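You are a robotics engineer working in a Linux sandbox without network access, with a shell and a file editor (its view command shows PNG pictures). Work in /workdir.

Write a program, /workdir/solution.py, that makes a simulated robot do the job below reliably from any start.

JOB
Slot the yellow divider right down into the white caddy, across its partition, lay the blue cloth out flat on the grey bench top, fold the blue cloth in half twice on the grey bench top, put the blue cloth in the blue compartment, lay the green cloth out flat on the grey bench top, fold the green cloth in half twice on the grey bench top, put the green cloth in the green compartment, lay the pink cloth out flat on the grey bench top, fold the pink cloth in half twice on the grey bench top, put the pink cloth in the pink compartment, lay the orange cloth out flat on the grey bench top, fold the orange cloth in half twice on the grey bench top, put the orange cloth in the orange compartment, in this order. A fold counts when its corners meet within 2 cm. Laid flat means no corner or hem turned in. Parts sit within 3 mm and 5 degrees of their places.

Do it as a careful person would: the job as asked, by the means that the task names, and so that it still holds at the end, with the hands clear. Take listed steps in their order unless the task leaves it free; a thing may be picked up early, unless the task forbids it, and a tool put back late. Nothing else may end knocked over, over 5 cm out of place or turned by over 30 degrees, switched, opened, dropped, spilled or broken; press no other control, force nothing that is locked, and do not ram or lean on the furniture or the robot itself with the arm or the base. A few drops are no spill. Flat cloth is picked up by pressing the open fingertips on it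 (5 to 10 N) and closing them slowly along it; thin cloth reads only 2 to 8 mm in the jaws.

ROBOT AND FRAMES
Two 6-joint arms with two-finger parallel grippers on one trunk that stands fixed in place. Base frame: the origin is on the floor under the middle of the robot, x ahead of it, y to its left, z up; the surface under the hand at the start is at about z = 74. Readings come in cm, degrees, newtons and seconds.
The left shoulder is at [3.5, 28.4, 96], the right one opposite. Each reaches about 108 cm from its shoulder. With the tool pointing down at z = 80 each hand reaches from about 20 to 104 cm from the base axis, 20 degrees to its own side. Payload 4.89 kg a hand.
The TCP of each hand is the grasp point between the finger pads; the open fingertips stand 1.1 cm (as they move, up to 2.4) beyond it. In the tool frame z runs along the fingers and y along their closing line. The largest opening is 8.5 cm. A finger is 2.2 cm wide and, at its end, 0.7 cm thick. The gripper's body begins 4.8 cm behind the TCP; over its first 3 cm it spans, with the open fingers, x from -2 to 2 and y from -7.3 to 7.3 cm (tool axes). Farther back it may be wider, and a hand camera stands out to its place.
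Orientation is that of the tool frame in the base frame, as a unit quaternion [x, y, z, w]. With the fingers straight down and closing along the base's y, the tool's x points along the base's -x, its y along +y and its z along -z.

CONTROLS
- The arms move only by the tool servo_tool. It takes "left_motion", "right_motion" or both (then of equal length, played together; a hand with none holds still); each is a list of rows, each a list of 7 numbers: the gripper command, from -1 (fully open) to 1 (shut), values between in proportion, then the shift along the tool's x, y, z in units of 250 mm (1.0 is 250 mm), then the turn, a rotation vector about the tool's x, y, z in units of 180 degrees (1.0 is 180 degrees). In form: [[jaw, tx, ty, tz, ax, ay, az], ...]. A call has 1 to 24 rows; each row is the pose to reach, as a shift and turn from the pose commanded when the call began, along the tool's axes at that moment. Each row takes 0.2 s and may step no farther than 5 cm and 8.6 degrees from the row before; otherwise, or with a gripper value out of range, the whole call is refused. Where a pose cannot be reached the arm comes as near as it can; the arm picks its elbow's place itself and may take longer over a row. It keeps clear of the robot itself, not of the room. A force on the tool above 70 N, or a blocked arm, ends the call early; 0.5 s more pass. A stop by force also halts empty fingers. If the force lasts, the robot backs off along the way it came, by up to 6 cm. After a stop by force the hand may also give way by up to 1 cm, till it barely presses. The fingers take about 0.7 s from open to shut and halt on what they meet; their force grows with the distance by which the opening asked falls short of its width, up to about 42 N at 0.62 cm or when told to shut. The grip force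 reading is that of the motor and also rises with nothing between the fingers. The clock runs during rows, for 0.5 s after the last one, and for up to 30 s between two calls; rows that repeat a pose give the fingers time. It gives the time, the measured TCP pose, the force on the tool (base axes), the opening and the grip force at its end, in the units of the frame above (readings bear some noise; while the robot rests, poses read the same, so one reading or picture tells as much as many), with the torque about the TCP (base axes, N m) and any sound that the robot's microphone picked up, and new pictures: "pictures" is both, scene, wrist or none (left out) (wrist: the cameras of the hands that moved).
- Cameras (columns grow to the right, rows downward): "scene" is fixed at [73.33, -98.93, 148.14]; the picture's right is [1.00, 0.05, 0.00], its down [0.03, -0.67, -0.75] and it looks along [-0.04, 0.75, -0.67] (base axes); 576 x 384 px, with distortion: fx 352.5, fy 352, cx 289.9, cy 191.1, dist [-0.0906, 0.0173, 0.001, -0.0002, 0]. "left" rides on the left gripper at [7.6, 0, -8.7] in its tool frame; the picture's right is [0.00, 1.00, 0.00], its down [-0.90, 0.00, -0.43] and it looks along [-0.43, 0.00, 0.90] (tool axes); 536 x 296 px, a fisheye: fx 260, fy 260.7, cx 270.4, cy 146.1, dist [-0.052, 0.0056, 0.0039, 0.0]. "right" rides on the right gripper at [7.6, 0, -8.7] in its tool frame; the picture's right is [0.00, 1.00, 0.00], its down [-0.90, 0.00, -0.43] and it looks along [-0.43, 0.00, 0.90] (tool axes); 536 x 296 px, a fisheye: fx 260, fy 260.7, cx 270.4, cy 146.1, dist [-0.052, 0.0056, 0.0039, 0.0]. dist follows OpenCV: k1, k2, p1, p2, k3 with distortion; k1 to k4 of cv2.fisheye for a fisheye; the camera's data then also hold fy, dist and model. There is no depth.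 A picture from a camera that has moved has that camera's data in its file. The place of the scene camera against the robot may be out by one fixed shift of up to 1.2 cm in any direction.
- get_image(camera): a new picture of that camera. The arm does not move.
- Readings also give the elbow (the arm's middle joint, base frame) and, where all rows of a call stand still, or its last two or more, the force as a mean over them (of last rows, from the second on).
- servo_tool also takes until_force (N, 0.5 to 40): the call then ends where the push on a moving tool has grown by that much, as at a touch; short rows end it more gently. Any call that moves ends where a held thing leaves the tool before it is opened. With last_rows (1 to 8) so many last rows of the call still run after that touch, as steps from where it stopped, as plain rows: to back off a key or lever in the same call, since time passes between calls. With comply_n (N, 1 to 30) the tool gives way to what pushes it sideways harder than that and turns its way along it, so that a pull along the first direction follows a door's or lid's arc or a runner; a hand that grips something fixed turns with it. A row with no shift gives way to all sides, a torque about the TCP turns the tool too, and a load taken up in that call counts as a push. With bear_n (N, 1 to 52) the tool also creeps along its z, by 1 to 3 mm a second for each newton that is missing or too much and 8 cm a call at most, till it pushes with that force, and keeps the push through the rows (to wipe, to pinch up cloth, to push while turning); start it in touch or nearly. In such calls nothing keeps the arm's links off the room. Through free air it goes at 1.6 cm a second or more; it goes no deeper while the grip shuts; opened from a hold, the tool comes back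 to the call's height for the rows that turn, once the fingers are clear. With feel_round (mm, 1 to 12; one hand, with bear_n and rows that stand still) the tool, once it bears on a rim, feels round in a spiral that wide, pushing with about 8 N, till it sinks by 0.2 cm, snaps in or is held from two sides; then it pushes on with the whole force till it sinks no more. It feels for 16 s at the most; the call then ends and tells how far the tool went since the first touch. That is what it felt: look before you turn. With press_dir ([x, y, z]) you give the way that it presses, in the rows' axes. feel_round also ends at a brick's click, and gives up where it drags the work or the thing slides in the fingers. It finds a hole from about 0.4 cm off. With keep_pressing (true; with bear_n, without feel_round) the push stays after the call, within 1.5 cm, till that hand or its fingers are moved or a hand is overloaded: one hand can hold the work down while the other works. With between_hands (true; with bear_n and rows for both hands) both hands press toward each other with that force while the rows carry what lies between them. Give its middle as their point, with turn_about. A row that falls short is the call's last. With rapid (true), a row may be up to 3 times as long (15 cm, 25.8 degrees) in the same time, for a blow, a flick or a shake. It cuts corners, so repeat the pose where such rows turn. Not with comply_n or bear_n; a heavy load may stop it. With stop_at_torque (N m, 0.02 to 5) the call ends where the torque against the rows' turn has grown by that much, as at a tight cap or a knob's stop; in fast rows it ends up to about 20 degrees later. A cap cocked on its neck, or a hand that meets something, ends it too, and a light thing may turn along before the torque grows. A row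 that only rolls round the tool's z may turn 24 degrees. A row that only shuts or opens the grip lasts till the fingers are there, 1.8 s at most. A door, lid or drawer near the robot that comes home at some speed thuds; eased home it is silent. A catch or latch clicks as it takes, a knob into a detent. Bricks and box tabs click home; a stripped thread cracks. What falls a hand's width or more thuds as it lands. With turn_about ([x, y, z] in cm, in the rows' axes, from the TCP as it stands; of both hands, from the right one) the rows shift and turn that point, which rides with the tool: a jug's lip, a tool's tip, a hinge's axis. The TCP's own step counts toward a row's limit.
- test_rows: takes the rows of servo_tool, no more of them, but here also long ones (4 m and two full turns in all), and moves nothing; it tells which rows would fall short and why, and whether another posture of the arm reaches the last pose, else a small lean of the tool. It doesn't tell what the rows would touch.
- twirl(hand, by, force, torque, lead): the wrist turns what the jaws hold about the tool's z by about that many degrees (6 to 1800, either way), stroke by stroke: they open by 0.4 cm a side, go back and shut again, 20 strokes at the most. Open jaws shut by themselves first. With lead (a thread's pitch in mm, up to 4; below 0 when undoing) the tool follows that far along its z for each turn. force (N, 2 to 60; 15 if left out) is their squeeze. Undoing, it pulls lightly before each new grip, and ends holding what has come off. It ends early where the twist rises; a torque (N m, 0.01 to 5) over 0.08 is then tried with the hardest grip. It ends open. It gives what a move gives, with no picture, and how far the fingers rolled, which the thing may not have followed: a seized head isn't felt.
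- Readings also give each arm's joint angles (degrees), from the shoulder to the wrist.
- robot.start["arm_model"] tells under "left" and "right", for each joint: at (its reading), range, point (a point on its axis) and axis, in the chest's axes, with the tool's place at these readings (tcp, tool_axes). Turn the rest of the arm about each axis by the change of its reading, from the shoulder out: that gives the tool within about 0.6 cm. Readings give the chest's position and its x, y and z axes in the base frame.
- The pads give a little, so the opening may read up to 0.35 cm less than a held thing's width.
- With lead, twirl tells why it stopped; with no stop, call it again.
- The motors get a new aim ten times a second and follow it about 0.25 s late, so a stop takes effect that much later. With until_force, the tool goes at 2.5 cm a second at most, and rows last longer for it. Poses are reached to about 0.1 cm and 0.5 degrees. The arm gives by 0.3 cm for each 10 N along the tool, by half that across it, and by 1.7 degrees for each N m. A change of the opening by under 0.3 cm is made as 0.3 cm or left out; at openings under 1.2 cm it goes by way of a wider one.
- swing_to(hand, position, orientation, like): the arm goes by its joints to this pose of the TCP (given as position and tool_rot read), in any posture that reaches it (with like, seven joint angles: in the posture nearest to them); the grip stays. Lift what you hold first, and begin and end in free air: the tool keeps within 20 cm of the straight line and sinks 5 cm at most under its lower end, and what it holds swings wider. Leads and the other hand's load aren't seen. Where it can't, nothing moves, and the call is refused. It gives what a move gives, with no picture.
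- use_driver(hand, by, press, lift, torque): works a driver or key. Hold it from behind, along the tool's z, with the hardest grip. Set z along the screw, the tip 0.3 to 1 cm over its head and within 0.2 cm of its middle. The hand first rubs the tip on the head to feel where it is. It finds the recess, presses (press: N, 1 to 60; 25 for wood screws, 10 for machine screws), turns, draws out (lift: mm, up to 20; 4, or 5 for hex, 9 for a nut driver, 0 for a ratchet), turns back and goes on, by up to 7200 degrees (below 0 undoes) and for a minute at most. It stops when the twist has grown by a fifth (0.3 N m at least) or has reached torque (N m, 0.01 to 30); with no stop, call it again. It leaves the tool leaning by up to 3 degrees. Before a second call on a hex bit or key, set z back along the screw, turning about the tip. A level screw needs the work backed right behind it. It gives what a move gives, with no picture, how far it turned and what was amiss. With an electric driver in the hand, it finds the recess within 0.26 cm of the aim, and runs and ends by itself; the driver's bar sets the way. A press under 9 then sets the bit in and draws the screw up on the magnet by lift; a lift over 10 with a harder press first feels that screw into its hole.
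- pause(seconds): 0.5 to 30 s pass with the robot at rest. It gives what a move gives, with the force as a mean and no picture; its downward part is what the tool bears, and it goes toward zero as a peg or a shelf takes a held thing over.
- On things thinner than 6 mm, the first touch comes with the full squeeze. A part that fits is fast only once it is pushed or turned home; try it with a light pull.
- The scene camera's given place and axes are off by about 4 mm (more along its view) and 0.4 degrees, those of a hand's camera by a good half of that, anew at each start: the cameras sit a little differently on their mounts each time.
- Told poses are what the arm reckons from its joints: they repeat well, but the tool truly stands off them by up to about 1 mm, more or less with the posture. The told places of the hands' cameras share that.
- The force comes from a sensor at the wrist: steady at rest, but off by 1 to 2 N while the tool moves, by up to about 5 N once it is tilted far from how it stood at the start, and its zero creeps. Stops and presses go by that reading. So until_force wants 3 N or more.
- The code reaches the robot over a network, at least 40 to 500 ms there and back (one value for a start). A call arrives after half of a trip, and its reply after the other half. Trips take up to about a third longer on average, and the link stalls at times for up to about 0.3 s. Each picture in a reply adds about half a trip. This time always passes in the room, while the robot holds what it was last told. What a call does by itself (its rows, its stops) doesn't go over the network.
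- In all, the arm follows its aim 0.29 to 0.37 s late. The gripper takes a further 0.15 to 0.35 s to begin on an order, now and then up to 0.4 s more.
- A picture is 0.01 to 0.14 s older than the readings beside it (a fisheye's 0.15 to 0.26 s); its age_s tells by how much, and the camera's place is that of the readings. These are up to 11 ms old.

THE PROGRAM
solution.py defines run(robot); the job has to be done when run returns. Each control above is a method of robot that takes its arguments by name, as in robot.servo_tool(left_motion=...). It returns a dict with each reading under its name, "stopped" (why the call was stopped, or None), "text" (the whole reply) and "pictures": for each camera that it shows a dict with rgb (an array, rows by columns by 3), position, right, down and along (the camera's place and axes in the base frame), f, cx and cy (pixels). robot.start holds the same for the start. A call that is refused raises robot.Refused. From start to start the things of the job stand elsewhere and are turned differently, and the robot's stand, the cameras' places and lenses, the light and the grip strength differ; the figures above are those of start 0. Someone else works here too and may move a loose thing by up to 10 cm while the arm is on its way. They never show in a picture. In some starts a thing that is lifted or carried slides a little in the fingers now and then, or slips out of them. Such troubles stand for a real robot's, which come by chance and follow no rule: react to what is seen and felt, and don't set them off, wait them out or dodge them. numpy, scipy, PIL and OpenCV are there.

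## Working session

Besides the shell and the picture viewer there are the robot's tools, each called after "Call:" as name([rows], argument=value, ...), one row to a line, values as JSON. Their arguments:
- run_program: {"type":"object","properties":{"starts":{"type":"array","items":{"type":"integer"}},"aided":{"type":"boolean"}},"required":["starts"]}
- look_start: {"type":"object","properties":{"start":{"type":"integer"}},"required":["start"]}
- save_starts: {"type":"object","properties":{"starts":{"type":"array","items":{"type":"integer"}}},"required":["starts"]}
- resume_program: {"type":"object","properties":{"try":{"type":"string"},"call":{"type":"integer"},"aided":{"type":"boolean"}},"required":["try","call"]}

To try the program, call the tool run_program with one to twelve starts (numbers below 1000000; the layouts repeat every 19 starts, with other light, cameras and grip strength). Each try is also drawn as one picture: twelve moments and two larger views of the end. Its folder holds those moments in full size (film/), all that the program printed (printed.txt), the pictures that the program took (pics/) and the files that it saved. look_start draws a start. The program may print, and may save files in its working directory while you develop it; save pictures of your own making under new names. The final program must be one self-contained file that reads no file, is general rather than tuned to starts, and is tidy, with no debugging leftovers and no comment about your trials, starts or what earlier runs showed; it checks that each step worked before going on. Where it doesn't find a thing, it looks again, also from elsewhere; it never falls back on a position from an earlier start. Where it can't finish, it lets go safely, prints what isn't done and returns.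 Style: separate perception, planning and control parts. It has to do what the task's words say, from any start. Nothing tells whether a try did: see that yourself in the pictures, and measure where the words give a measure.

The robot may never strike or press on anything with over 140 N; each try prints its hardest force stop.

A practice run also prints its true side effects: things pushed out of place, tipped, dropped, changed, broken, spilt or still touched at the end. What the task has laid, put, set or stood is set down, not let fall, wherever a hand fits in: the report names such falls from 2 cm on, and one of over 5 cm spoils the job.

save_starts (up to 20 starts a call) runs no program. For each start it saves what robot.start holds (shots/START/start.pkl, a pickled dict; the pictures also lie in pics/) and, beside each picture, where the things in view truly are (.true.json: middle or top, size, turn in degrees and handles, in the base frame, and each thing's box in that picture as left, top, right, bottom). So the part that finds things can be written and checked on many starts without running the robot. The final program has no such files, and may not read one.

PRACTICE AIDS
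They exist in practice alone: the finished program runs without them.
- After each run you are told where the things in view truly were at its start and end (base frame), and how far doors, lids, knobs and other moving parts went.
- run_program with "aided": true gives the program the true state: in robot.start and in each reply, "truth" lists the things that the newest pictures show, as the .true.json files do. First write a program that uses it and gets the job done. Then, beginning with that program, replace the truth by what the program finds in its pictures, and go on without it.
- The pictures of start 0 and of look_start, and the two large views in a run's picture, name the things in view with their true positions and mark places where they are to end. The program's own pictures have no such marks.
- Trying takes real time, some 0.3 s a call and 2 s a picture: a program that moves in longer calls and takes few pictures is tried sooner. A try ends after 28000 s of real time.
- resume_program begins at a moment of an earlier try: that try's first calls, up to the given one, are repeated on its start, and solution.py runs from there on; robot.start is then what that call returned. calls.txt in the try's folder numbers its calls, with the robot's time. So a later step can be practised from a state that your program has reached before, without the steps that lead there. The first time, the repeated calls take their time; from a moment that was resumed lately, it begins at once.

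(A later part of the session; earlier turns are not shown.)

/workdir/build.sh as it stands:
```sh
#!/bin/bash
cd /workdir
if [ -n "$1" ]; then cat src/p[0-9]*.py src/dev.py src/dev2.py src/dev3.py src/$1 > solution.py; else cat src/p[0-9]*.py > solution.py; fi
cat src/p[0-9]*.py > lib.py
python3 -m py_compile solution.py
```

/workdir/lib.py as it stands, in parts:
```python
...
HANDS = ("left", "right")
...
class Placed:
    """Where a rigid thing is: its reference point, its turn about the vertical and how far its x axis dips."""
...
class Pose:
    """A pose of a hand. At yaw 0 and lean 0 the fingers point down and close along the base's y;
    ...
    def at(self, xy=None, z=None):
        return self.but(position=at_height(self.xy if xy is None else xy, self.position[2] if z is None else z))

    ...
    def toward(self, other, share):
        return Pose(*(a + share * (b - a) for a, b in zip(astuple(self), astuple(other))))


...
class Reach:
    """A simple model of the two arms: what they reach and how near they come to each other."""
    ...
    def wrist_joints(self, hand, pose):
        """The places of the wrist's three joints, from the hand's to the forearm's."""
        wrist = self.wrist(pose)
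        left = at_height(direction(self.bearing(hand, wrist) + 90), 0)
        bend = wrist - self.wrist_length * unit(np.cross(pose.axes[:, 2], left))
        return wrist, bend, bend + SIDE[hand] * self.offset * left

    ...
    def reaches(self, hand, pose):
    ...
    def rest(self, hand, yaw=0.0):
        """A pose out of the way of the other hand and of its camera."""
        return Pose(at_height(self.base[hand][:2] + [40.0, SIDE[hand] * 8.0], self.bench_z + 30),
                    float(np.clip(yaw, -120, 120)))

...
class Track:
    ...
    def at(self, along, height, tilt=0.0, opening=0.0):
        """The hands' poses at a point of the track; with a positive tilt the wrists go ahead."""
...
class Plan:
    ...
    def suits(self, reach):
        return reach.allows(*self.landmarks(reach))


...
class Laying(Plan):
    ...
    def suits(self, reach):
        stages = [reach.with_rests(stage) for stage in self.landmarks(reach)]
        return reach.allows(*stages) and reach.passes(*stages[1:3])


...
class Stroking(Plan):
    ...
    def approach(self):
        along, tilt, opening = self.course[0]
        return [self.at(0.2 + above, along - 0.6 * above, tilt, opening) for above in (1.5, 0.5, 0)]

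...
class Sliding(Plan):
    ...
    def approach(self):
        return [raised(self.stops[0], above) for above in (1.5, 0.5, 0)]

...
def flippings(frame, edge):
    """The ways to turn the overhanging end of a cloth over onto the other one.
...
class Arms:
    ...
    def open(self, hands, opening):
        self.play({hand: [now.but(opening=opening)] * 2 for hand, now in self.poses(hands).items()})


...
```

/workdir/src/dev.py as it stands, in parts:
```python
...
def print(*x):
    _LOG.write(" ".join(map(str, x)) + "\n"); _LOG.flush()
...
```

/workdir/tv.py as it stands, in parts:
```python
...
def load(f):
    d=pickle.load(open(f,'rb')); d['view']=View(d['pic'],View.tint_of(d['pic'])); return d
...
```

```bash
cd /workdir; grep -n "def midlines" -A 45 old/src_046/p4_clothplan.py; grep -n "IN_JAWS\|PINCH_OPEN\|^[A-Z_]* = " old/src_046/p4_clothplan.py; grep -n "def fold(self" -A 32 old/src_046/p7_job.py; grep -n "def fold_again" -A 25 old/src_046/p7_job.py; cat src/dev.py; cat src/dev2.py; cat fs.py
```

```text
390:def midlines(frame, z, inset):
391-    """The tracks that put both hands on a midline of a frame, with their cameras outward."""
392-    middles = (frame + np.roll(frame, -1, 0)) / 2 - frame.mean(0)
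393-    for to_left, sense in itertools.product(middles, (1, -1)):
394-        swing = wrap(heading(to_left) - 90)
395-        if abs(swing) < 100:
396-            yield Track(at_height(frame.mean(0), z), -sense * leftward(unit(to_left)),
397-                        {hand: swing - 90 * SIDE[hand] for hand in HANDS}, sense, 2 * (norm(to_left) - inset)), swing
398-
399-
400-def first_folds(cloth, spot, room, laid):
401-    """The ways to lift the flat cloth by its midline and lay it down doubled.
402-
403-    The half that ends up underneath loses length in the bend, so the pinch lies a little behind the midline.
404-    """
405-    free = CLOTH_SIDE / 2 - IN_JAWS
406-    options = []
407-    for shift in itertools.product((0, -2.5, 2.5), (0, -5, 5)):
408-        middle = spot + [*shift, 0]
409-        bed = rectangle(middle, 0, CLOTH_SIDE / 2 + 4, CLOTH_SIDE + 4)
410-        for line, swing in midlines(cloth.frame, spot[2], 1.9):
411-            track = line.moved(middle, -swing, free + 0.7 - CLOTH_SIDE / 4)
412-            run_up = rectangle(middle[:2] - 2 * track.way, 0, 22, CLOTH_SIDE + 2)
413-            cost = 1.25 * abs(swing) + 60 * (line.way @ laid) + norm(shift) + room.crowding(run_up) + 3 * room.crowding(bed)
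414-            options += [(cost - 2 * tilt, Laying(line.at(-0.3, 0, 0, 3.4), track, free, 8, tilt, 1.6))
415-                        for tilt in (35, 20, 5)]
416-    return in_order(options)
417-
418-
419-def lie_of(frame, z):
420-    """The middle of a frame's first side, facing the opposite side."""
421-    return Placed(at_height(frame[:2].mean(0), z), heading(frame[2:].mean(0) - frame[:2].mean(0)))
422-
423-
424-def berths(frame, edge, room, reach, planner):
425-    """The places, the best for a planner's clampings first, at which a frame's first side overhangs the bench's edge."""
426-    corners = lie_of(frame, 0).to_own(at_height(frame, 0))
427-    options = []
428-    for along in np.arange(-10, 22.1, 2):
429-        berth = edge.to_base(corners + [-OVERHANG, along, 0])[:, :2]
430-        plan = next((plan for plan in planner(berth) if plan.suits(reach)), None)
431-        if plan:
432-            crowding = room.crowding(berth + [2 * OVERHANG, 0]) + room.crowding(rectangle(berth[2:].mean(0), edge.yaw, 8, 29))
433-            options.append((crowding + abs(along) / 2 + plan.splay - plan.tilt, berth))
434-    return in_order(options)
435-
3:DIVIDER_GRIP = np.array([-1.9, 0.0, 2.3])  # beside the middle, so that the fingers clear the partition
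33:IN_JAWS = 1.7  # how much of a pinched cloth is drawn up between the fingers
34:HEM = 2.3  # how far from its edge a cloth is pinched
35:OVERHANG = 2.3  # how far a folded cloth is slid out over the bench's edge, so that a finger gets under it
36:RELEASE = 2.4  # the opening that lets go of a folded cloth
37:OFF_EDGE = 1.55  # how far from the edge the middle of a finger passes along it
38:LEANS = ((60, 0), (54, 0), (54, 8), (52, 15), (48, 22), (48, 30))  # tilts and splays of a hand at the edge, the best first
276:    free = CLOTH_SIDE - HEM - IN_JAWS
299:    free = 2 * half - HEM - IN_JAWS - 1
405:    free = CLOTH_SIDE / 2 - IN_JAWS
198:    def fold(self, flat):
199-        spot = self.spot()
200-        plan = self.hands.choose(first_folds(flat, spot, self.room(), self.laid))
201-        self.hands.fold(plan)
202-        self.note_laid(spot, plan)
203-        cloth = self.see(42, 0.4)
204-        self.shunned = [corner for corner in cloth.frame if (corner - cloth.middle) @ self.laid > 0]
205-        if cloth.first_fold_error(self.laid) > self.leeway:
206-            raise Trouble("the corners of the first fold don't meet")
207-        return cloth
208-
209-    def slide_out(self, frame, planner):
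210-        """Slides a folded cloth till its frame's first side overhangs the bench's edge, at a place that suits a planner.
211-
212-        Gives the planner's plan for the cloth as it then lies.
213-        """
214-        options = berths(frame, self.lookout.edge, self.room(), self.reach, planner)
215-        berth = next((berth for berth in options if self.hands.find(planner(berth))), None)
216-        if berth is None:
217-            raise Trouble("the arms cannot work at the bench's edge")
218-        for _ in range(3):
219-            self.hands.stroke(self.hands.choose(slidings(frame, berth, self.reach, self.lookout.hand)))
220-            self.lookout.bench.forget(self.colour)
221-            self.near, self.shunned = berth.mean(0), []
222-            frame = unbent(self.see(38, 0.4).frame, berth)
223-            if (abs(frame - berth)[:2] < [0.45, 2.0]).all():
224-                return self.hands.choose(planner(frame))
225-        raise Trouble("it would not slide to the bench's edge")
226-
227-    def fold_again(self, doubled):
228-        """Gives the direction in which the cloth's four own corners then lie."""
229-        side = SIDE[self.lookout.hand]
230-        frames = [np.roll(doubled.frame, k, 0) for k in range(4)]
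227:    def fold_again(self, doubled):
228-        """Gives the direction in which the cloth's four own corners then lie."""
229-        side = SIDE[self.lookout.hand]
230-        frames = [np.roll(doubled.frame, k, 0) for k in range(4)]
231-        frame = max(frames, key=lambda frame: side * unit(frame[1] - frame[0]) @ self.laid)
232-        plan = self.slide_out(frame, lambda frame: second_folds(frame, self.lookout.edge))
233-        self.hands.clamp(plan)
234-        self.hands.put_down(plan)
235-        self.near, self.patience = self.near + [CLOTH_SIDE / 4, 0], 0
236-        return unit([1, side])
237-
238-    def stow(self, open_corner):
239-        hand, caddy = self.lookout.hand, self.lookout.caddy
240-        cloth = self.see(30, 0.7)
241-        if cloth.second_fold_error(open_corner) > self.leeway:
242-            raise Trouble("the corners of the second fold don't meet")
243-        frame = np.roll(cloth.frame, HANDS.index(hand) - np.argmax(cloth.frame @ open_corner), 0)
244-        plan = self.slide_out(frame, lambda frame: stowings(frame, self.lookout.edge, hand, caddy, self.colour, self.reach))
245-        self.hands.clamp(plan)
246-        view = self.arms.look(hand)
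247-        if not any(label_in_place(view, caddy, colour) for colour in CLOTHS):
248-            self.hands.let_go(self.spot())
249-            self.lookout.see_caddy()
250-            raise Trouble("the caddy has been moved")
251-        self.hands.put_down(plan)
252-        self.lookout.bench.forget(self.colour)

# ---- dev only
import time as _time, pickle as _pickle, traceback as _tb
_LOG = open("log.txt", "w"); _T0 = _time.time(); TRUTH = {}; _N = [0]
def print(*x):
    _LOG.write(" ".join(map(str, x)) + "\n"); _LOG.flush()
np.set_printoptions(precision=2, suppress=True, linewidth=200)
def which(robot):
    t = robot.start["truth"]; t = t.get("things") if isinstance(t, dict) else t
    x, y, _ = next(q for q in t if q["name"] == "white cloth caddy")["centre"]; return round(x - 64), round(y + 42)
def _note(r):
    t = r.get("truth")
    if t:
        for x in (t.get("things") if isinstance(t, dict) else t): TRUTH[x["name"]] = x
class Stop(BaseException): pass
CAP = [1800]
class Spy:
    def __init__(s, robot):
        s._r = robot; s.start = robot.start; s.Refused = robot.Refused; _note(robot.start); s.last = robot.start
    def __getattr__(s, name):
        def call(**kw):
            if _time.time() - _T0 > CAP[0] and name == "test_rows": raise Stop
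            _N[0] += 1
            r = getattr(s._r, name)(**kw); _note(r)
            who = ">".join(f.name for f in _tb.extract_stack()[-7:-1] if f.name not in ("play", "move", "go", "<module>", "_run_code", "_run_module_as_main", "run", "wrapped"))
            if name == "get_image":
                p = r["pictures"][kw["camera"]]
                _pickle.dump(dict(pic=p, cam=kw["camera"], truth=dict(TRUTH), who=who), open(f"v{_N[0]:04d}.pkl", "wb"))
                print(f"  #{_N[0]} {who} {kw['camera']}")
            elif name == "test_rows": print(f"  #{_N[0]} test", max(map(len, kw.values())), r["text"][:300].replace("\n", " | "))
            elif "clock" in r:
                hs = [h for h in HANDS if h + "_motion" in kw]
                extra = [e for e in r["text"].split("chest axes")[-1].split("\n")[1:] if not e.startswith("truth")]
                print(f"  #{_N[0]} {_time.time()-_T0:.0f}s t={r['clock']} {who}", *[f"| {h[0]} {r[h+'_position']} F{r.get(h+'_mean force', r[h+'_contact_force'])} w{r[h+'_gripper_width']} g{r[h+'_grip_force']}" for h in hs], *([">>", extra] if extra else []))
            return r
        return call
def show(name):
    t = TRUTH.get(name)
    if t: print("TRUE", name, *([t["own_corners"], t["lies_open"], t["top_z"]] if "own_corners" in t else [t["centre"], t["yaw"], t.get("tilt")]))
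def dist(name):
    t = TRUTH.get(name + " cloth")
    if not t or "own_corners" not in t: return "?"
    c = np.array(t["own_corners"]); return f"{[round(float(norm(c[i, :2] - c[j, :2])), 1) for i, j in ((0, 1), (1, 2), (2, 3), (3, 0), (0, 2), (1, 3))]} {(c[:, 2] - 74).round(1)} {t['lies_open']} top{round(t['top_z'] - 74, 1)}".replace(",", "")
def _after(cls, name, f):
    o = getattr(cls, name)
    def wrapped(self, *a, **k):
        r = None
        try: r = o(self, *a, **k); return r
        finally: f(self, r, *a)
    setattr(cls, name, wrapped)
def _seen(self, c, colour, height, thickness, *a):
    head = "SEE", _N[0], colour, thickness, "|", f"t{self.arms.reply['clock']:.0f}"
    if c is None: print("VAR NOCLOTH")
    elif thickness < 0.3 and c.opened < 0.76: print(*head, round(c.opened, 2))
    else: print(*head, f"u{c.unevenness():.2f}" if thickness < 0.3 else f"{c.sides.round(1)} d{c.dent():.1f}", "| T", dist(colour))
_after(Lookout, "see_cloth", _seen)
_LOOK = [0]
_after(Arms, "look", lambda *a: _LOOK.__setitem__(0, _N[0]))
def _chosen(self, p, *a):
    if p is None: return
    f = lambda g: [(h[0], *[round(float(x), 1) for x in (*q.tips[:2], q.yaw, q.lean)]) for h, q in g.items()]
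    if isinstance(p, Stroking): print("PLAN", _LOOK[0], repr(f(p.at(0, 0, 0, 1.5))), "|", "st" + "/".join(f"{heading(t.way):.0f}" for t in p.tracks))
    elif isinstance(p, Sliding): print("PLAN", _LOOK[0], repr(f(p.stops[0])), "|", "dangle" if len(p.stops[0]) == 2 and len(p.stops) == 3 else "slide")
    elif isinstance(p, Clamping): print("PLAN", _LOOK[0], repr(f(p.closing()[-1])), "|", f"clamp{p.tilt}/{p.splay} y{p.tracks[-1].origin[1] + 4:.0f}", p.spin if isinstance(p, Flipping) else f"to{heading(p.goal.way):.0f}")
    else: print("PLAN", _LOOK[0], repr(f(p.grips)), "|", len(p.grips), f"way{heading(p.track.way):.0f} ", f"t{p.tilt}" * (p.tilt not in (0, 40)), f"d{p.drag}" * (p.drag == 4))
_after(Hands, "choose", _chosen)
_after(Hands, "pinch", lambda self, r, poses: print("W", [self.arms.width(h) for h in poses]))
_after(Hands, "clamp", lambda self, r, c, *a: print("W", [self.arms.width(h) for h in c.approach()]))
_after(Hands, "stretch", lambda self, r, p: r and print("SPAN", round(r.track.span)))
_after(Hands, "slot", lambda self, r, *a: print("VAR SLOT", r and round(r, 2), self.arms.reply["clock"]))
_after(DividerStep, "feel_in_slot", lambda self, r: (print("FELT", r and (r.position, round(r.dip, 2))), show("yellow divider")))
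_after(Cloth, "first_fold_error", lambda self, r, w: print(f"E{r:.2f}"))
_after(Cloth, "second_fold_error", lambda self, r, w: print(f"E{r:.2f} st{self.stagger(w):.1f}"))
_se = stowing_error
def stowing_error(view, caddy, colour):
    r = _se(view, caddy, colour); print("SEE", _N[0], colour, 1.0, f"| E{r:.2f} | T", dist(colour)); return r
_lp = label_in_place
def label_in_place(view, caddy, colour):
    print(f"  L{view.share_of(colour, caddy.to_base(along_sides(on_label(colour, LABEL_SIDE - 1.6), 10))):.2f}"); return _lp(view, caddy, colour)
_run = run
def run(robot):
    try: _run(Spy(robot))
    except Stop: print("VAR STOP")
    except Exception: print("VAR", _tb.format_exc()[-700:])
LAY = {}
def corners_of(colour): return np.array(TRUTH[colour + " cloth"]["own_corners"])
def note_sides(colour, plan, k):
    if colour + " cloth" not in TRUTH: return
    h, g = next(iter(plan.grips.items())); way = direction(heading(plan.track.way) - plan.track.yaws[h] + g.yaw)
    LAY[k] = (corners_of(colour)[:, :2] - np.mean([p.tips[:2] for p in plan.grips.values()], 0)) @ way
    LAY["z"] = corners_of(colour)[:, 2] - 74
def order(): return np.argsort([{(0, 0): 0, (1, 0): 1, (1, 1): 2, (0, 1): 3}[int(a > 0), int(b > 0)] for a, b in zip(LAY[1], LAY[2])])
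def fmt(v): return "[" + " ".join(f"{x:.1f}" for x in v) + "]"
def layers(colour, way):
    c = corners_of(colour)[order()]; m = np.array(TRUTH[colour + " cloth"]["centre"]); q = c[:, :2] - c[0, :2]
    lat = leftward(way) * np.sign((c[:, :2].mean(0) - m[:2]) @ leftward(way))
    return f"MAX {norm(c[:, None, :2] - c[:, :2]).max():.1f} long{fmt(-q[1:] @ way)} lat{fmt(q[1:] @ lat)} z{fmt(c[:, 2] - 74)}"
"""one line per cloth for full runs"""
import sys,glob,re
for f in sorted(glob.glob(f"runs/{sys.argv[1]}*/log.txt")):
    out=[f.split("/")[1][9:]]; col=None; t=""
    for l in open(f):
        l=l.rstrip(); p=l.split()
        if l.startswith("  #"):
            m=re.search(r" t=([\d.]+)",l); t=m.group(1) if m else t
        if l.startswith("SEE"):
            if p[2]!=col: col=p[2]; out.append(f"\n  {col[0].upper()}@{float(t):.0f}")
            m=re.search(r"T \[(.*?)\] \[(.*?)\]",l); d=sorted(map(float,m.group(1).split())) if m else None; th=float(p[3])
            if th<0.3: out.append(p[6].lstrip("0") if "T" not in p else f"{p[6]}"+(f"({d[0]},{d[4]})" if d and float(p[6][1:])<0.45 else ""))
            elif th<0.5: last=f"#{p[1]}"+(f"={d[1]}" if d else "")
            elif th<0.8: last=f"#{p[1]}"+(f"={d[-1]}" if d else "")
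            else: out.append(f"STOW#{p[1]}"+(f"={d[-1]} {p[-1]}" if d else "")+" "+p[5])
        elif l.startswith("PLAN"):
            q=l.split("| ")[1].split()[0]; out.append({"st":"s","sl":">","da":"d","cl":q[5:]}.get(q[:2],f"[{q}]"))
        elif l.startswith("E"): out.append(("F1" if len(p)==1 else "F2")+last+" "+p[0])
        elif l.startswith("VAR"): out.append(l[4:])
        elif l.startswith(("The ","Giving","Not done")): out.append("!"+l.split("go: ")[-1].split("; the comm")[0].replace("the corners of the ","")[:90])
    print(*out,"t",t)
```

```bash
cd /workdir; python3 fs.py 046; echo; python3 fs.py 048; echo; python3 fs.py 045
```

```text
209 SLOT 0.16 62.2 
  B@94 .36 [2] u2.02 s u-0.18(24.7,35.3) [2] F1#63=0.9 E-0.40 > 60/0 F2#81=0.5 E-0.41 > 60/0 STOW#100=0.9 top1.8 E-1.07 
  G@262 .22 [2] .22 [2] !the fingers hold nothing. .27 [2] !the fingers hold nothing. .3 [2] .42 [2] .68 [2] .78 s u1.25 s u1.08 s u2.37 [2] u2.65 s u0.79 s u0.87 s u0.11(24.8,35.2) [2] F1#216=0.8 E0.11 !first fold don't meet. .49 [2] .52 [2] .76 s u2.79 [2] .76 s u0.89 s u0.70 s u1.18 s u1.02 [2] .76 s u2.57 s u2.78 s u3.01 [2] .76 s u2.19 s u0.76 s u0.72 s u0.79 [2] u3.02 s u0.16(24.0,34.3) [2] F1#361=0.9 E-0.53 > 60/0 F2#377=1.1 E-0.46 > 60/0 STOW#396=1.4 top2.0 E-1.03 
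  P@1029 .27 [1] .36 [2] .72 [2] u1.95 s u0.79 s u0.11(24.4,34.9) [2] F1#452=1.2 E-0.23 > 60/0 F2#468=0.9 E-0.30 > 60/0 STOW#487=1.2 top3.1 E-0.68 
  O@1265 .38 [2] .42 [2] .37 [2] .43 [2] .38 [1] .28 [2] .27 [2] .23 [2] .34 [2] .41 [1] .3 STOP t 1606.8
212 SLOT 1.76 63.7 !it has not found its slot. SLOT 1.94 139.9 !it has not found its slot. SLOT 1.11 216.3 !it has not found its slot. SLOT 0.36 294.8 
  B@326 .36 [2] u2.09 s u-0.40(24.7,35.0) s u-0.49(24.7,35.0) [2] F1#155=1.0 E-0.46 > 48/22 !stopped in row 10 (left hand): the force on the tool changed by as much as was asked .48 [2] .43 [2] .49 [2] .39 [2] .77 s u5.00 s u0.73 s u-0.24(23.9,34.2) [2] F1#241=0.7 E-0.23 > 48/22 !stopped in row 10 (left hand): the force on the tool changed by as much as was asked .47 [2] .44 [2] u0.39(24.2,34.7) s u0.61 s u0.57 s u0.78 [2] u3.05 s u2.01 s u0.13(23.7,34.3) [2] F1#324=1.4 E-0.23 > 48/22 !stopped in row 10 (left hand): the force on the tool changed by as much as was asked .48 [2] .41 [2] .47 [2] .55 [2] u2.18 s u0.17(23.9,34.6) s u0.43(23.8,34.4) s u1.04 s u-0.13(24.5,34.9) [2] F1#413=2.5 E-0.54 > 48/22 !stopped in row 10 (left hand): the force on the tool changed by as much as was asked .48 [2] .5 [2] .48 [2] u2.19 s u0.53 s u0.83 s u0.75 [2] u2.41 s u0.44(24.3,34.8) s u-0.03(24.0,34.6) [2] F1#507=0.5 E0.14 > > 48/22 !stopped in row 10 (right hand): the force on the tool changed by as much as was asked .47 [2] .43 [2] .39 [2] .43 [2] .42 [1] !it would not lie flat. !it would not lie flat. !Giving up: the blue cloth went wrong time after time. !Not done: laying out, folding and putting away the blue cloth; laying out, folding and put t 1565.5
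215 SLOT 0.09 62.6 
  B@95 .36 [2] u0.19(24.1,35.3) s u-0.39(24.9,35.5) [2] F1#63=0.6 E-0.43 > 60/0 F2#81=0.7 E-0.49 > 60/0 STOW#100=1.6 top2.0 E-1.05 
  G@262 .22 [1] .35 [2] .57 [2] .53 [2] .72 [2] .74 s u1.56 s u1.71 s u1.72 s u1.72 [2] u3.18 s u2.57 s u2.07 s u2.53 [2] u2.99 s u0.66 s u0.50 s u0.62 s u-0.03(24.9,35.2) [2] F1#246=1.8 E0.66 !first fold don't meet. .49 [2] .45 [2] .44 [2] .43 [2] .39 [1] .41 [2] .44 [2] .34 [2] .54 [2] .5 [1] .47 [2] .48 [2] .75 [2] u3.33 s u0.99 s u0.16(23.8,34.3) [2] F1#414=2.9 E-0.26 > > 60/0 F2#436=4.4 E0.22 !second fold don't meet. .24 [1] .32 [2] .44 [2] .35 [2] .35 [2] .77 [1] .3 [2] .44 [2] .58 [2] .68 s !it would not lie flat. !it would not lie flat. !it would not lie flat. !it would not lie flat. !it would not lie flat. !Giving up: the green cloth went wrong time after time. !Not done: laying out, folding and putting away the green cloth; laying out, folding and pu t 1517.9
218 SLOT 0.23 62.5 
  B@92 .36 [2] u3.24 s u0.56 s u-0.34(23.9,34.2) s u-0.16(24.1,34.0) [2] F1#73=1.6 E-0.50 > 54/8 F2#91=1.6 E-0.40 > 54/8 STOW#112=0.9 top2.2 E-1.06 
  G@281 .22 [2] .21 [2] .34 [2] .4 [2] u3.20 s u1.49 s u1.57 s u1.48 [2] u2.00 s u0.77 s u-0.11(24.9,35.4) [2] F1#208=1.7 E1.08 !first fold don't meet. .49 [2] .44 [2] !the fingers hold nothing. .44 [2] .39 [2] .26 [2] .34 [1] .41 [2] .49 [2] .64 [2] u2.76 s u0.91 s u0.39(23.5,34.3) s u0.48 [2] u1.98 s u0.36(23.7,34.4) s u0.20(23.6,34.8) [2] F1#353=0.7 E-0.67 > 52/15 F2#371=1.8 E-0.21 > 54/8 STOW#394=2.3 top2.3 E-0.88 
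  P@1015 .26 [2] .46 [2] .43 [2] .49 [2] u3.95 s u2.39 s u-0.09(24.4,34.9) [2] F1#464=1.0 E-0.41 > 52/15 !stopped in row 10 (left hand): the force on the tool changed by as much as was asked .49 [2] .42 [2] .53 [2] u2.36 s u2.66 [2] .65 [2] .72 s .77 s u2.50 s u2.46 s u3.12 [2] .75 STOP t 1507.8
226 SLOT 0.09 65.1 
  B@97 .36 [2] u5.54 s u2.24 s u2.04 s u-0.25(24.9,35.2) [2] F1#73=0.4 E-0.45 > 52/15 F2#92=0.8 E-0.15 > 54/0 STOW#113=1.3 top2.4 E-1.10 
  G@298 .23 [2] .2 [2] .24 [2] .27 [2] .44 [1] .45 [2] .43 [2] .36 [2] .36 [2] .34 [1] .24 [2] .34 [2] .45 [2] .26 [2] .32 [1] .28 [2] .34 [2] .43 [2] .73 [2] !the fingers hold nothing. .74 [2] u3.44 s u1.49 s u1.31 s u1.06 s u1.76 [2] u2.35 s u0.44(23.5,33.4) s u-0.06(23.9,34.2) [2] F1#384=2.0 E-0.30 > 52/15 F2#405=2.5 E-0.29 > 54/0 STOW#426=2.6 top2.6 E-0.85 
  P@1196 .28 [2] .3 [2] .38 [2] .75 s u1.85 s u1.52 s u0.87 [2] u3.77 s u1.16 s u0.49 s u0.36(22.9,32.8) [2] F1#516=2.7 E1.63 !first fold don't meet. .5 [2] u-0.02(24.0,34.0) s u0.02(24.3,34.0) [2] F1#546=3.6 E-0.36 > STOP t 1529.7
227 SLOT 0.07 62.0 
  B@93 .36 [2] u1.87 s u-0.21(24.7,35.0) [2] F1#67=0.7 E-0.35 > 60/0 F2#85=0.5 E-0.40 > 60/0 STOW#104=0.5 top1.9 E-1.09 
  G@264 .24 [1] .37 [2] u2.72 s u0.34(24.0,33.5) s u0.19(24.0,33.6) s u0.11(24.1,33.7) [2] F1#161=2.3 E-0.26 > 60/0 F2#177=2.3 E-0.47 > 60/0 STOW#196=2.8 top1.9 E-1.08 
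  P@492 .34 [2] .44 [2] .49 [2] u2.44 s u0.63 s u0.38(24.4,34.3) s u0.42(24.3,34.2) [2] u4.41 s u1.94 s u1.93 s u2.29 [2] u4.47 s u1.88 s u0.92 s u-0.52(24.8,35.2) [2] F1#315=0.6 E-0.63 > > 60/0 F2#337=0.4 E-0.32 > 60/0 STOW#356=0.9 top2.3 E-0.90 
  O@900 .38 [1] .4 [2] .57 [2] .73 s u3.72 s u3.22 s u3.06 s u3.08 [2] .77 s u3.63 s u1.86 s u2.13 s u2.12 [2] u1.94 s u-0.34(24.1,34.4) [2] F1#478=0.7 E-0.38 > 60/0 F2#494=1.2 E-0.13 > 60/0 STOW#513=1.2 top1.8 E-1.01 !The job is done. t 1300.5

209 SLOT 0.11 62.6 
  B@93 .36 [2] u3.08 d u-0.60(25.2,35.8) > 60/0 F1#72=0.6 E-0.33 > 60/0 F2#89=1.0 E-0.01 > 60/0 STOW#108=2.4 top2.7 E-0.26 
  G@276 .22 [2] !the fingers hold nothing. .25 [2] .32 [2] !the fingers hold nothing. .37 [2] !the fingers hold nothing. .38 [2] !the fingers hold nothing. .41 [2] !the fingers hold nothing. .45 [2] !the fingers hold nothing. .5 [2] u3.75 d u-0.46(25.2,35.5) > 60/0 F1#203=0.9 E0.00 > 60/0 F2#222=1.0 E-0.18 > 60/0 STOW#241=1.7 top2.9 E-0.98 
  P@612 .27 [1] .5 [2] !the fingers hold nothing. .5 [2] u1.95 d u0.35(24.3,34.4) s u1.60 d u0.30(24.4,34.6) s u0.02(24.6,35.1) [2] u2.51 d u-0.12(24.3,35.1) > 60/0 F1#330=0.9 E-0.40 > 60/0 F2#347=0.9 E-0.03 > 60/0 STOW#366=1.7 top2.1 E-1.06 
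  O@923 .38 STOP t 922.9
212 SLOT 0.09 64.4 
  B@96 .35 [2] u1.88 d u-0.09(23.8,35.5) s u-0.36(24.6,35.6) > 48/30 F1#80=1.9 E-0.08 > 48/30 F2#101=2.0 E-0.35 > 52/15 STOW#120=0.7 top2.7 E-0.97 
  G@307 .48 [2] !the fingers hold nothing. .56 [2] u0.84 d u-0.58(25.3,36.0) > 48/30 F1#165=1.7 E-0.41 > 48/30 F2#186=2.7 E0.23 !second fold don't meet. .25 [1] .26 [2] !the fingers hold nothing. .27 [2] .22 [2] !the fingers hold nothing. .24 [2] .38 [2] .26 [2] .24 [2] .31 [2] .36 [1] .32 [2] .65 STOP t 823.4
215 SLOT 0.1 62.5 
  B@94 .36 [2] u0.72 d u0.20(23.9,35.3) s u-0.14(24.7,35.7) > 60/0 F1#80=1.1 E-0.49 > 60/0 F2#97=1.6 E-0.32 > 60/0 STOW#116=1.8 top3.1 E0.58 [1] !it did not stay folded in its compartment. .17 [1] .3 [2] !the fingers hold nothing. .3 [2] .27 [2] !the fingers hold nothing. .27 [2] .42 [2] .45 [2] .52 [2] .52 [2] .48 [1] !the fingers hold nothing. .48 [1] !the fingers hold nothing. .48 [1] .37 [2] .41 [2] .71 d u2.78 STOP t 784.5
218 SLOT 0.18 61.9 
  B@92 .36 [2] u0.92 d u0.96 s u-0.42(24.7,34.9) > 48/22 F1#77=0.8 E0.15 > 52/15 !a hand fell short of its goal. .51 [1] .39 [2] u4.86 d u-0.06(23.9,34.5) s u-0.47(24.9,35.4) > 48/22 F1#138=0.6 E-0.04 > > 48/22 F2#159=1.4 E-0.29 > 54/0 STOW#179=1.4 top2.7 E-1.04 
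  G@449 .22 [2] .36 [2] .7 [2] u2.23 d u-0.20(24.9,35.7) > 48/22 F1#238=1.9 E1.62 !first fold don't meet. .48 [2] u0.21(23.9,34.0) d u0.42(24.3,34.4) s u0.17(24.5,34.4) s u0.12(24.3,34.4) [2] u1.73 d u0.01(24.2,34.5) s u0.02(24.5,34.6) s u-0.46(25.0,35.4) > 48/22 F1#313=1.0 E0.70 !first fold don't meet. .47 [2] u1.85 d u-0.54(25.0,35.6) > 48/22 F1#351=1.4 E0.35 STOP t 892.0
226 SLOT 0.08 65.1 
  B@97 .36 [2] !the fingers hold nothing. .42 [2] u2.67 d u-0.40(25.2,35.8) > 52/15 F1#81=0.8 E-0.24 > 52/15 !a hand fell short of its goal. .5 [1] .43 [2] !the fingers hold nothing. .39 [2] u2.01 d u-0.38(24.9,35.6) > 52/15 F1#150=0.5 E-0.43 > 52/15 !a hand fell short of its goal. .5 [1] .37 [2] !the fingers hold nothing. .36 [2] .46 [2] .64 [2] u3.69 d u0.09(24.9,34.6) s u-0.02(24.9,34.8) s u0.06(24.9,34.7) [2] u2.10 d u-0.41(24.9,35.1) > 48/22 F1#270=1.8 E0.70 !first fold don't meet. .48 [2] u-0.13(24.3,34.8) d u-0.44(25.0,35.3) > 52/15 F1#309=1.7 E0.35 > 52/15 !a hand fell short of its goal. .49 [1] .35 [2] .5 STOP t 903.8
227 SLOT 0.12 63.7 
  B@94 .36 [2] u1.43 d u-0.35(24.5,34.6) > 60/0 F1#72=0.3 E-0.28 > 60/0 F2#89=0.6 E-0.15 > 60/0 STOW#108=1.2 top2.5 E-1.09 
  G@286 .24 [2] !the fingers hold nothing. .28 [2] .4 [2] u4.39 d u4.55 s u3.89 s u4.19 d u3.21 s u3.06 [2] u2.89 d u-0.31(24.8,35.3) > 60/0 F1#201=0.9 E-0.25 > > 60/0 F2#225=0.8 E-0.53 > 60/0 STOW#244=0.9 top2.2 E-0.82 
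  P@639 .34 [2] .47 [2] .57 [2] u0.60 d u-0.13(24.1,34.9) s u-0.17(24.6,35.2) > 60/0 F1#309=0.4 E-0.09 > > 60/0 F2#331=0.8 E0.11 !second fold don't meet. .24 [1] .29 STOP t 887.5

209 SLOT 0.14 62.5 
  B@93 .36 [2] u1.74 s u-0.03(24.2,34.7) [2] > 60/0 F2#83=0.7 E-0.23 > 60/0 t 252.6
211 SLOT 0.07 62.1 
  B@94 .36 [2] u1.77 s u-0.28(24.7,34.9) [2] > 60/0 F2#83=0.7 E-0.36 > 60/0 t 265.8
212 SLOT 0.07 64.9 
  B@97 .36 [2] u1.79 s u-0.28(24.4,35.2) s u-0.02(24.6,35.4) [2] > 48/22 t 213.7
213 SLOT 0.14 58.6 
  B@88 .35 [2] u1.85 s u-0.15(24.6,34.9) [2] > 54/8 F2#83=0.4 E-0.35 > > 60/0 t 231.8
215 !stopped in row 5 (right hand): the held thing left the tool SLOT 0.1 105.3 
  B@139 .36 [2] u2.79 s u-0.06(24.5,35.1) s u-0.30(24.9,35.3) [2] > 60/0 t 256.6
216 SLOT 0.12 57.4 
  B@89 .35 [2] u1.81 s u-0.20(24.2,34.7) s u-0.21(24.3,34.9) [2] > 60/0 F2#90=0.5 E-0.23 > 60/0 t 259.1
218 !stopped in row 5 (right hand): the held thing left the tool SLOT 0.13 103.8 
  B@134 .36 [2] u2.70 s u-0.09(24.2,35.1) [2] > 52/15 t 229.8
220 SLOT 0.09 60.7 
  B@89 .38 [2] u-0.03(23.7,34.5) s u-0.20(24.9,35.3) [2] > 60/0 F2#81=1.0 E-0.39 > > 60/0 t 240.5
222 SLOT 1.95 67.0 !it has not found its slot. SLOT 3.91 134.3 !it has not found its slot. SLOT 0.17 215.6 
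  B@252 .36 [2] u1.21 s u-0.56(25.2,35.8) s u-0.47(25.3,35.9) [2] > 60/0 F2#145=0.6 E-0.19 > 60/0 t 447.1
226 SLOT 0.14 65.5 
  B@97 .36 [2] u2.41 s u0.02(24.3,35.2) [2] > 54/8 F2#83=0.3 E-0.35 > 60/0 t 249.2
227 SLOT 0.17 62.3 
  B@93 .36 [2] u-0.29(24.1,34.2) [2] > 60/0 F2#78=1.1 E-0.16 t 204.5
229 SLOT 0.19 68.2 
  B@104 .36 [2] u1.75 s u-0.53(24.9,35.1) [2] > 60/0 F2#83=0.5 E-0.46 > 60/0 t 287.2
```

```bash
cd /workdir; grep -n -B12 "fell short" runs/048_start226/log.txt | cut -c1-420 | head -60; grep -n -B8 "fell short" runs/048_start218/log.txt | cut -c1-420
```

```text
111-  #86 291s t=220.5 slide_out>stroke>travel>follow | r [49.39, 0.13, 75.55] F[0.9, 0.3, 0.2] w7.92 g0.3
112-  #87 299s t=225.1 flip>slide_out>stroke>follow | r [42.99, -0.03, 75.49] F[2.5, 0.3, 4.3] w7.96 g1.6
113-  #88 303s t=227.9 see_cloth>look_down>look_from | r [42.99, -5.24, 101.69] F[0.15, 0.13, 0.2] w8.29 g0.0
114-  #89 see_cloth>look_down>look_from>look right
115-SEE 89 blue 0.3 | t228 [12.6 25.6 12.5 25.7] d0.5 | T [25.3 0.8 25.2 0.6 25.7 24.8] [ 0.2 -0.5  0.3  0.5] 0.49 top1.1
116-  #90 test 13 left hand would fall short: row 3, 4, 5, 6, 7 (row 3: the arm would meet the robot's body; short by 16.8 cm and 41.0 degrees; another posture of the arm reaches the last pose) | right hand would fall short: row 4 (row 4: the arm would meet the robot's body; short by 4.9 cm and 0.0 degrees; another pos
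117-  #91 test 13 left hand would fall short: row 3, 4, 5, 6, 7 (row 3: the arm would meet the robot's body; short by 16.8 cm and 41.0 degrees; another posture of the arm reaches the last pose) | right hand would fall short: row 4 (row 4: the arm would meet the robot's body; short by 4.9 cm and 0.0 degrees; another pos
118-  #92 test 13 every row is in reach
119-PLAN 89 [('l', 30.9, 3.8, 6.2, -15.0), ('r', 30.9, -4.2, -6.2, -15.0)] | clamp52/15 y-0 150
120-  #93 309s t=234.4 clamp>travel>follow | l [35.68, 20.4, 89.41] F[0.1, -0.4, 0.1] w6.99 g0.0 | r [34.71, -7.54, 88.55] F[1.3, 0.5, -0.3] w6.88 g0.1
121-  #94 310s t=236.1 clamp>travel>follow>arrive | l [35.68, 20.41, 89.42] F[0.0, 0.0, -0.1] w6.22 g0.1 | r [34.14, -7.7, 86.9] F[0.6, -0.1, -0.1] w6.14 g0.0
122-W [6.22, 6.14]
123:The blue cloth needs another go: a hand fell short of its goal.
--
205-  #155 604s t=396.9 slide_out>stroke>travel>follow | r [49.35, -0.15, 75.54] F[0.6, 0.1, 0.6] w7.92 g0.9
206-  #156 615s t=401.4 flip>slide_out>stroke>follow | r [42.98, 0.04, 75.45] F[1.8, -0.2, 4.8] w7.99 g1.3
207-  #157 618s t=404.2 see_cloth>look_down>look_from | r [43.05, -5.14, 101.74] F[-0.34, -0.27, 0.46] w8.51 g0.0
208-  #158 see_cloth>look_down>look_from>look right
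209-SEE 158 blue 0.3 | t404 [12.6 25.6 12.4 26. ] d0.3 | T [25.1 0.5 25.6 0.4 25.4 25.3] [0.5 0.2 0.  0.1] 0.53 top1.2
210-  #159 test 13 left hand would fall short: row 3, 4, 5, 6, 7 (row 3: the arm would meet the robot's body; short by 16.8 cm and 42.0 degrees; another posture of the arm reaches the last pose)
211-  #160 test 13 left hand would fall short: row 3, 4, 5, 6, 7 (row 3: the arm would meet the robot's body; short by 16.8 cm and 42.0 degrees; another posture of the arm reaches the last pose)
212-  #161 test 13 every row is in reach
213-PLAN 158 [('l', 30.9, 4.0, 6.3, -15.0), ('r', 30.9, -4.0, -6.0, -15.0)] | clamp52/15 y0 150
214-  #162 625s t=410.7 clamp>travel>follow | l [35.62, 20.78, 89.51] F[-0.4, -0.3, 0.3] w6.92 g0.1 | r [34.64, -7.38, 88.63] F[1.2, 0.1, -0.1] w6.81 g0.2
215-  #163 626s t=412.4 clamp>travel>follow>arrive | l [35.62, 20.78, 89.51] F[-0.2, -0.1, 0.1] w6.25 g0.1 | r [34.19, -7.55, 86.95] F[0.8, 0.4, -0.2] w6.22 g0.1
216-W [6.25, 6.22]
217:The blue cloth needs another go: a hand fell short of its goal.
--
421-  #314 1378s t=818.1 slide_out>stroke>travel>follow | r [49.22, -0.38, 75.56] F[0.3, 0.5, 0.4] w8.1 g0.1
422-  #315 1392s t=822.6 flip>slide_out>stroke>follow | r [43.09, 0.05, 75.45] F[1.8, 0.0, 4.5] w7.99 g1.4
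423-  #316 1395s t=825.4 see_cloth>look_down>look_from | r [43.1, -5.19, 101.66] F[0.04, 0.05, 0.34] w8.32 g0.1
424-  #317 see_cloth>look_down>look_from>look right
425-SEE 317 blue 0.3 | t825 [12.5 26.1 12.2 25.3] d0.5 | T [25.1 0.2 24.0 1.7 24.9 24.2] [0.3 0.5 0.9 1.3] 0.5 top1.5
426-  #318 test 13 left hand would fall short: row 3, 4, 5, 6, 7 (row 3: the arm would meet the robot's body; short by 17.2 cm and 42.0 degrees; another posture of the arm reaches the last pose)
427-  #319 test 13 left hand would fall short: row 3, 4, 5, 6, 7 (row 3: the arm would meet the robot's body; short by 17.2 cm and 42.0 degrees; another posture of the arm reaches the last pose)
428-  #320 test 13 every row is in reach
429-PLAN 317 [('l', 31.0, 3.7, 6.9, -15.0), ('r', 30.9, -4.2, -5.1, -15.0)] | clamp52/15 y-0 150
430-  #321 1403s t=831.8 clamp>travel>follow | l [35.8, 20.79, 89.5] F[-0.3, -0.3, -0.4] w6.81 g0.1 | r [34.72, -7.44, 88.53] F[1.1, 0.0, 0.3] w7.03 g0.0
431-  #322 1405s t=833.6 clamp>travel>follow>arrive | l [35.8, 20.79, 89.5] F[-0.2, -0.7, -0.1] w6.22 g0.1 | r [34.18, -7.6, 86.95] F[0.9, 0.3, -0.7] w6.25 g0.0
432-W [6.22, 6.25]
433:The blue cloth needs another go: a hand fell short of its goal.
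105-  #82 293s t=213.1 see_cloth>look_down>look_from | r [43.24, 0.64, 101.74] F[-0.04, 0.04, 0.31] w8.4 g0.1
106-  #83 see_cloth>look_down>look_from>look right
107-SEE 83 blue 0.3 | t213 [12.7 25.9 12.5 25.8] d0.5 | T [25.5 0.8 25.2 0.7 25.8 24.9] [ 0.2 -0.3  0.3  0.3] 0.52 top1.2
108-  #84 test 13 every row is in reach
109-PLAN 83 [('l', 31.1, 10.0, 6.5, -15.0), ('r', 31.0, 1.9, -5.6, -15.0)] | clamp52/15 y6 150
110-  #85 298s t=218.6 clamp>travel>follow | l [35.71, 24.58, 89.17] F[0.2, 0.6, -0.2] w6.72 g0.0 | r [34.14, -1.62, 87.74] F[1.0, 0.1, 0.0] w6.8 g0.1
111-  #86 299s t=220.3 clamp>travel>follow>arrive | l [35.71, 24.58, 89.17] F[0.4, 0.6, 0.0] w6.24 g0.1 | r [33.72, -1.72, 86.18] F[0.5, 0.3, 0.4] w6.2 g0.0
112-W [6.24, 6.2]
113:The blue cloth needs another go: a hand fell short of its goal.
```

```bash
cd /workdir; cat mock.py
```

```text
"""Kinematic stand-in for the robot: runs solution.py to catch coding slips."""
import sys,os,pickle,copy,runpy,numpy as np,cv2
from scipy.spatial.transform import Rotation as R
S=int(sys.argv[1]); start=pickle.load(open(f'/workdir/shots/{S}/start.pkl','rb'))
OFF=np.array([(0,0),(0,5),(-5,0),(-15,0),(-10,0),(-5,0),(0,10),(5,0),(0,5),(-10,5),(0,0),(0,-5),(-10,0),(5,5),(5,5),(-5,0),(-10,5),(-10,-5),(5,-10)][S])
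os.makedirs('/tmp/mock',exist_ok=True); os.chdir('/tmp/mock'); sys.path.insert(0,'/workdir'); import solution as L
rng=np.random.default_rng(S)
COL=dict(blue=(70,105,185),green=(75,150,95),pink=(205,125,155),orange=(200,105,55),yellow=(200,150,30))
cad=np.array([64,-42])+OFF; W={'div':L.Placed(np.r_[cad+[0,21],77.2],0.)}
cl={c:L.rectangle(np.array(p)+OFF,a,19,11) for c,p,a in(('blue',(55,20),80),('green',(76,32),30),('pink',(86,10),70),('orange',(87,-11),100))}
def render(pic):
    v=L.View.__new__(L.View); v.data=pic; v.place(np.zeros(6)); im=np.full((pic['rgb'].shape[0]*3,pic['rgb'].shape[1]*3,3),60,np.uint8)
    def poly(P,c,hull=False):
        Q=np.vstack([np.linspace(a,b,40) for a,b in zip(P,np.roll(P,-1,0))]); cv2.fillPoly(im,[np.round((v.project(Q)*3+1)*8).astype(np.int32)],c,cv2.LINE_8,3)
    poly(L.at_height(L.rectangle(np.array([77.5,0])+OFF,0,70,140),74),(180,180,180))
    for c,m in L.LABELS.items():
        poly(L.at_height(L.rectangle(cad+m,0,13,13),74.45),COL[c]); poly(L.at_height(L.rectangle(cad+m,0,1.5,7),74.45),(200,200,200))
    poly(L.at_height(L.rectangle(cad+[0,21],0,22,5),74.5),(50,50,50))
    for c,P in cl.items(): poly(L.at_height(P,74.2),COL[c])
    B=W['div'].to_base(L.BOX_CORNERS*L.DIVIDER_SIZE)
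    for f in((0,1,5,4),(2,3,7,6),(1,3,7,5)): poly(B[list(f)],COL['yellow'])
    return cv2.resize(im,None,fx=1/3,fy=1/3,interpolation=cv2.INTER_AREA)
class Robot:
    class Refused(Exception): pass
    def __init__(s):
        s.shut={}; s.r=dict(start); s.start=start; s.Rm={h:R.from_quat(start[h+'_tool_rot']).as_matrix() for h in L.HANDS}
        start['truth']=[dict(name='white cloth caddy',centre=[*cad,76],yaw=0)]
        for p in start['pictures'].values(): p['rgb']=render(p)
    def servo_tool(s,**k):
        r=dict(s.r); r['stopped']=None; r['pictures']={}; n=set()
        for h in L.HANDS:
            if h+'_motion' not in k: continue
            rows=np.array(k[h+'_motion']); n.add(len(rows)); assert 1<=len(rows)<=24 and len(n)==1 and abs(rows[:,0]).max()<=1
            p0,R0=np.array(r[h+'_position']),s.Rm[h]; pp,Rp=p0,R0; j=list(r[h+'_joint angles'])
            for row in rows:
                p=p0+R0@row[1:4]*25; Rn=R0@R.from_rotvec(row[4:]*np.pi).as_matrix(); rv=R.from_matrix(Rp.T@Rn).as_rotvec(degrees=True)
                assert np.linalg.norm(p-pp)<=5 and (np.linalg.norm(rv)<=8.6 or np.linalg.norm(rv[:2])<1e-3 and abs(rv[2])<24),(p-pp,rv)
                assert not(row[0]<1 and s.shut.get(h) and p[2]>83 and 'force' not in str(s.r.get('stopped')) and s.shut[h]=='pinch'),'opened in the air'
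                s.shut[h]=row[0]==1 and ('pinch' if 'bear_n' in k and rows[0,0]<1 else s.shut.get(h) or 1)
                j[-1]+=L.SIDE[h]*L.wrap(L.heading(Rn[:,0])-L.heading(Rp[:,0])); pp,Rp=p,Rn
            s.Rm[h]=Rp; r[h+'_position']=pp.round(2).tolist(); r[h+'_tool_rot']=R.from_matrix(Rp).as_quat().tolist(); r[h+'_joint angles']=j
            r[h+'_gripper_width']=max((1-rows[-1,0])*4.25,0.6)
        r['clock']=round(r['clock']+0.2*len(rows)+0.9,1)
        if k.get('until_force') in (4,8.5): r['right_position'][2]+=1; r['stopped']='force'
        if k.get('until_force')==3 and len(k)==3: r['stopped']='force'
        s.r=r; return r
    def test_rows(s,**k): assert all(len(v)<=24 for v in k.values()); return dict(text='ok',stopped=None)
    def pause(s,seconds): return s.r
    def get_image(s,camera):
        p=dict(start['pictures'][camera])
        if camera!='scene':
            M=s.Rm[camera]; p.update(position=s.r[camera+'_position']+M@[7.6,0,-8.7],right=M@[0,1,0],down=M@[-.903,0,-.43],along=M@[-.43,0,.903])
        p['rgb']=render(p); return dict(pictures={camera:p},truth=[dict(name=c+' cloth',centre=[*P.mean(0),74.2],own_corners=L.at_height(P,74.1).round(1).tolist(),lies_open=1,top_z=75) for c,P in cl.items()])
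def hook(name,f):
    o=getattr(L.Hands,name)
    def w(self,*a,**k): r=o(self,*a,**k); f(*a); return r
    setattr(L.Hands,name,w)
BAD=0.25*(len(sys.argv)>2)
def put(p,back,l,w,c=None):
    t=p.track; m=np.mean([g.xy for g in p.grips.values()],0); c=max(cl,key=lambda c:L.depth_inside(cl[c],m))
    cl[c]=L.rectangle(t.origin[:2]-back*t.way,L.heading(t.way),l,w); W['c']=c
    if BAD and c=='green' and 'p' not in W: W['p']=1; cl['pink']=L.rectangle(np.array([66,-3])+OFF,20,22,12)
def laid(p,*a):
    if p.free<12: put(p,p.free-5.7,12.7+3*(rng.random()<BAD),25.3)
    else: put(p,p.free-12.7,*([rng.choice([25.3,22.7]),25.3] if len(p.grips)==2 else [24,14]))
hook('lay',laid)
_ch=L.Hands.choose
def choose(self,plans): W['plan']=p=_ch(self,plans); return p
L.Hands.choose=choose
_op=L.Arms.open
def opened(self,hands,o):
    _op(self,hands,o); p=W.get('plan')
    if isinstance(p,L.Flipping): cl[W['c']]=L.rectangle(np.mean([g.origin for g in p.goals],0)-[5.1,0,0],0,12.7+3*(rng.random()<BAD),np.ptp(cl[W['c']][:,1]))
    if isinstance(p,L.Stowing): cl[W['c']]=L.rectangle(cad+L.LABELS[W['c']],0,12.7+4*(rng.random()<BAD),12.7)
L.Arms.open=opened
hook('slot',lambda *a:W.update(div=L.Placed(np.r_[cad,77.0],0.)))
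def stroked(t,*a):
    if isinstance(t,L.Sliding):
        a,b=(np.mean([p.xy for p in s.values()],0) for s in (t.stops[0],t.stops[-1])); h=min(t.stops[0])
        cl[W['c']]=(cl[W['c']]-a)@L.turn('z',t.stops[-1][h].yaw-t.stops[0][h].yaw)[:2,:2].T+b
        if len(t.stops)==3 and len(t.stops[0])==2 and rng.random()<0.7: cl[W['c']]=L.rectangle(b-[6.9,0],0,25.3,25.3)
    elif 'c' in W and 540<abs(L.area(cl[W['c']])) and rng.random()<0.5: cl[W['c']]=L.rectangle(cl[W['c']].mean(0),0,25.3,25.3)
hook('stroke',stroked)
rb=Robot(); L.run(rb); print('clock',rb.r['clock'])
```

```bash
cd /workdir; ./build.sh; cat > /tmp/a.py <<'E'
import pickle,numpy as np
from lib import *
np.set_printoptions(precision=1,suppress=True,linewidth=200)
st=pickle.load(open('shots/17/start.pkl','rb')); R=Reach(st); R.bench_x=32.4
print(R.base,R.length,R.offset,R.hand_length,R.wrist_length)
edge=Placed(np.array([32.4,0,74.]),0.)
for y in (0,6):
  fr=np.array([[30.1,y+6.3],[30.1,y-6.3],[55.6,y-6.3],[55.6,y+6.3]])
  for p in flippings(fr,edge)[::2]:
    print(y,p.tilt,p.splay,p.suits(R))
    if p.splay in (8,15,22):
      for h in HANDS:
        a=R.rest(h) if h=='left' else Pose(np.array([43,-5.,101.7]),30,-14); b=p.approach()[h]; c=b.at(z=83.4)
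        for s in (.5,.7,.8,.9,1,2):
            q=a.toward(c,s) if s<2 else b; w,be,f=R.wrist_joints(h,q)
            print('   ',h,s,q.position,w,be,f,R.reaches(h,q))
E
PYTHONPATH=. python3 /tmp/a.py | head -70
```

```text
Traceback (most recent call last):
  File "/tmp/a.py", line 2, in <module>
    from lib import *
  File "/workdir/lib.py", line 10, in <module>
    import cv2
ModuleNotFoundError: No module named 'cv2'
```

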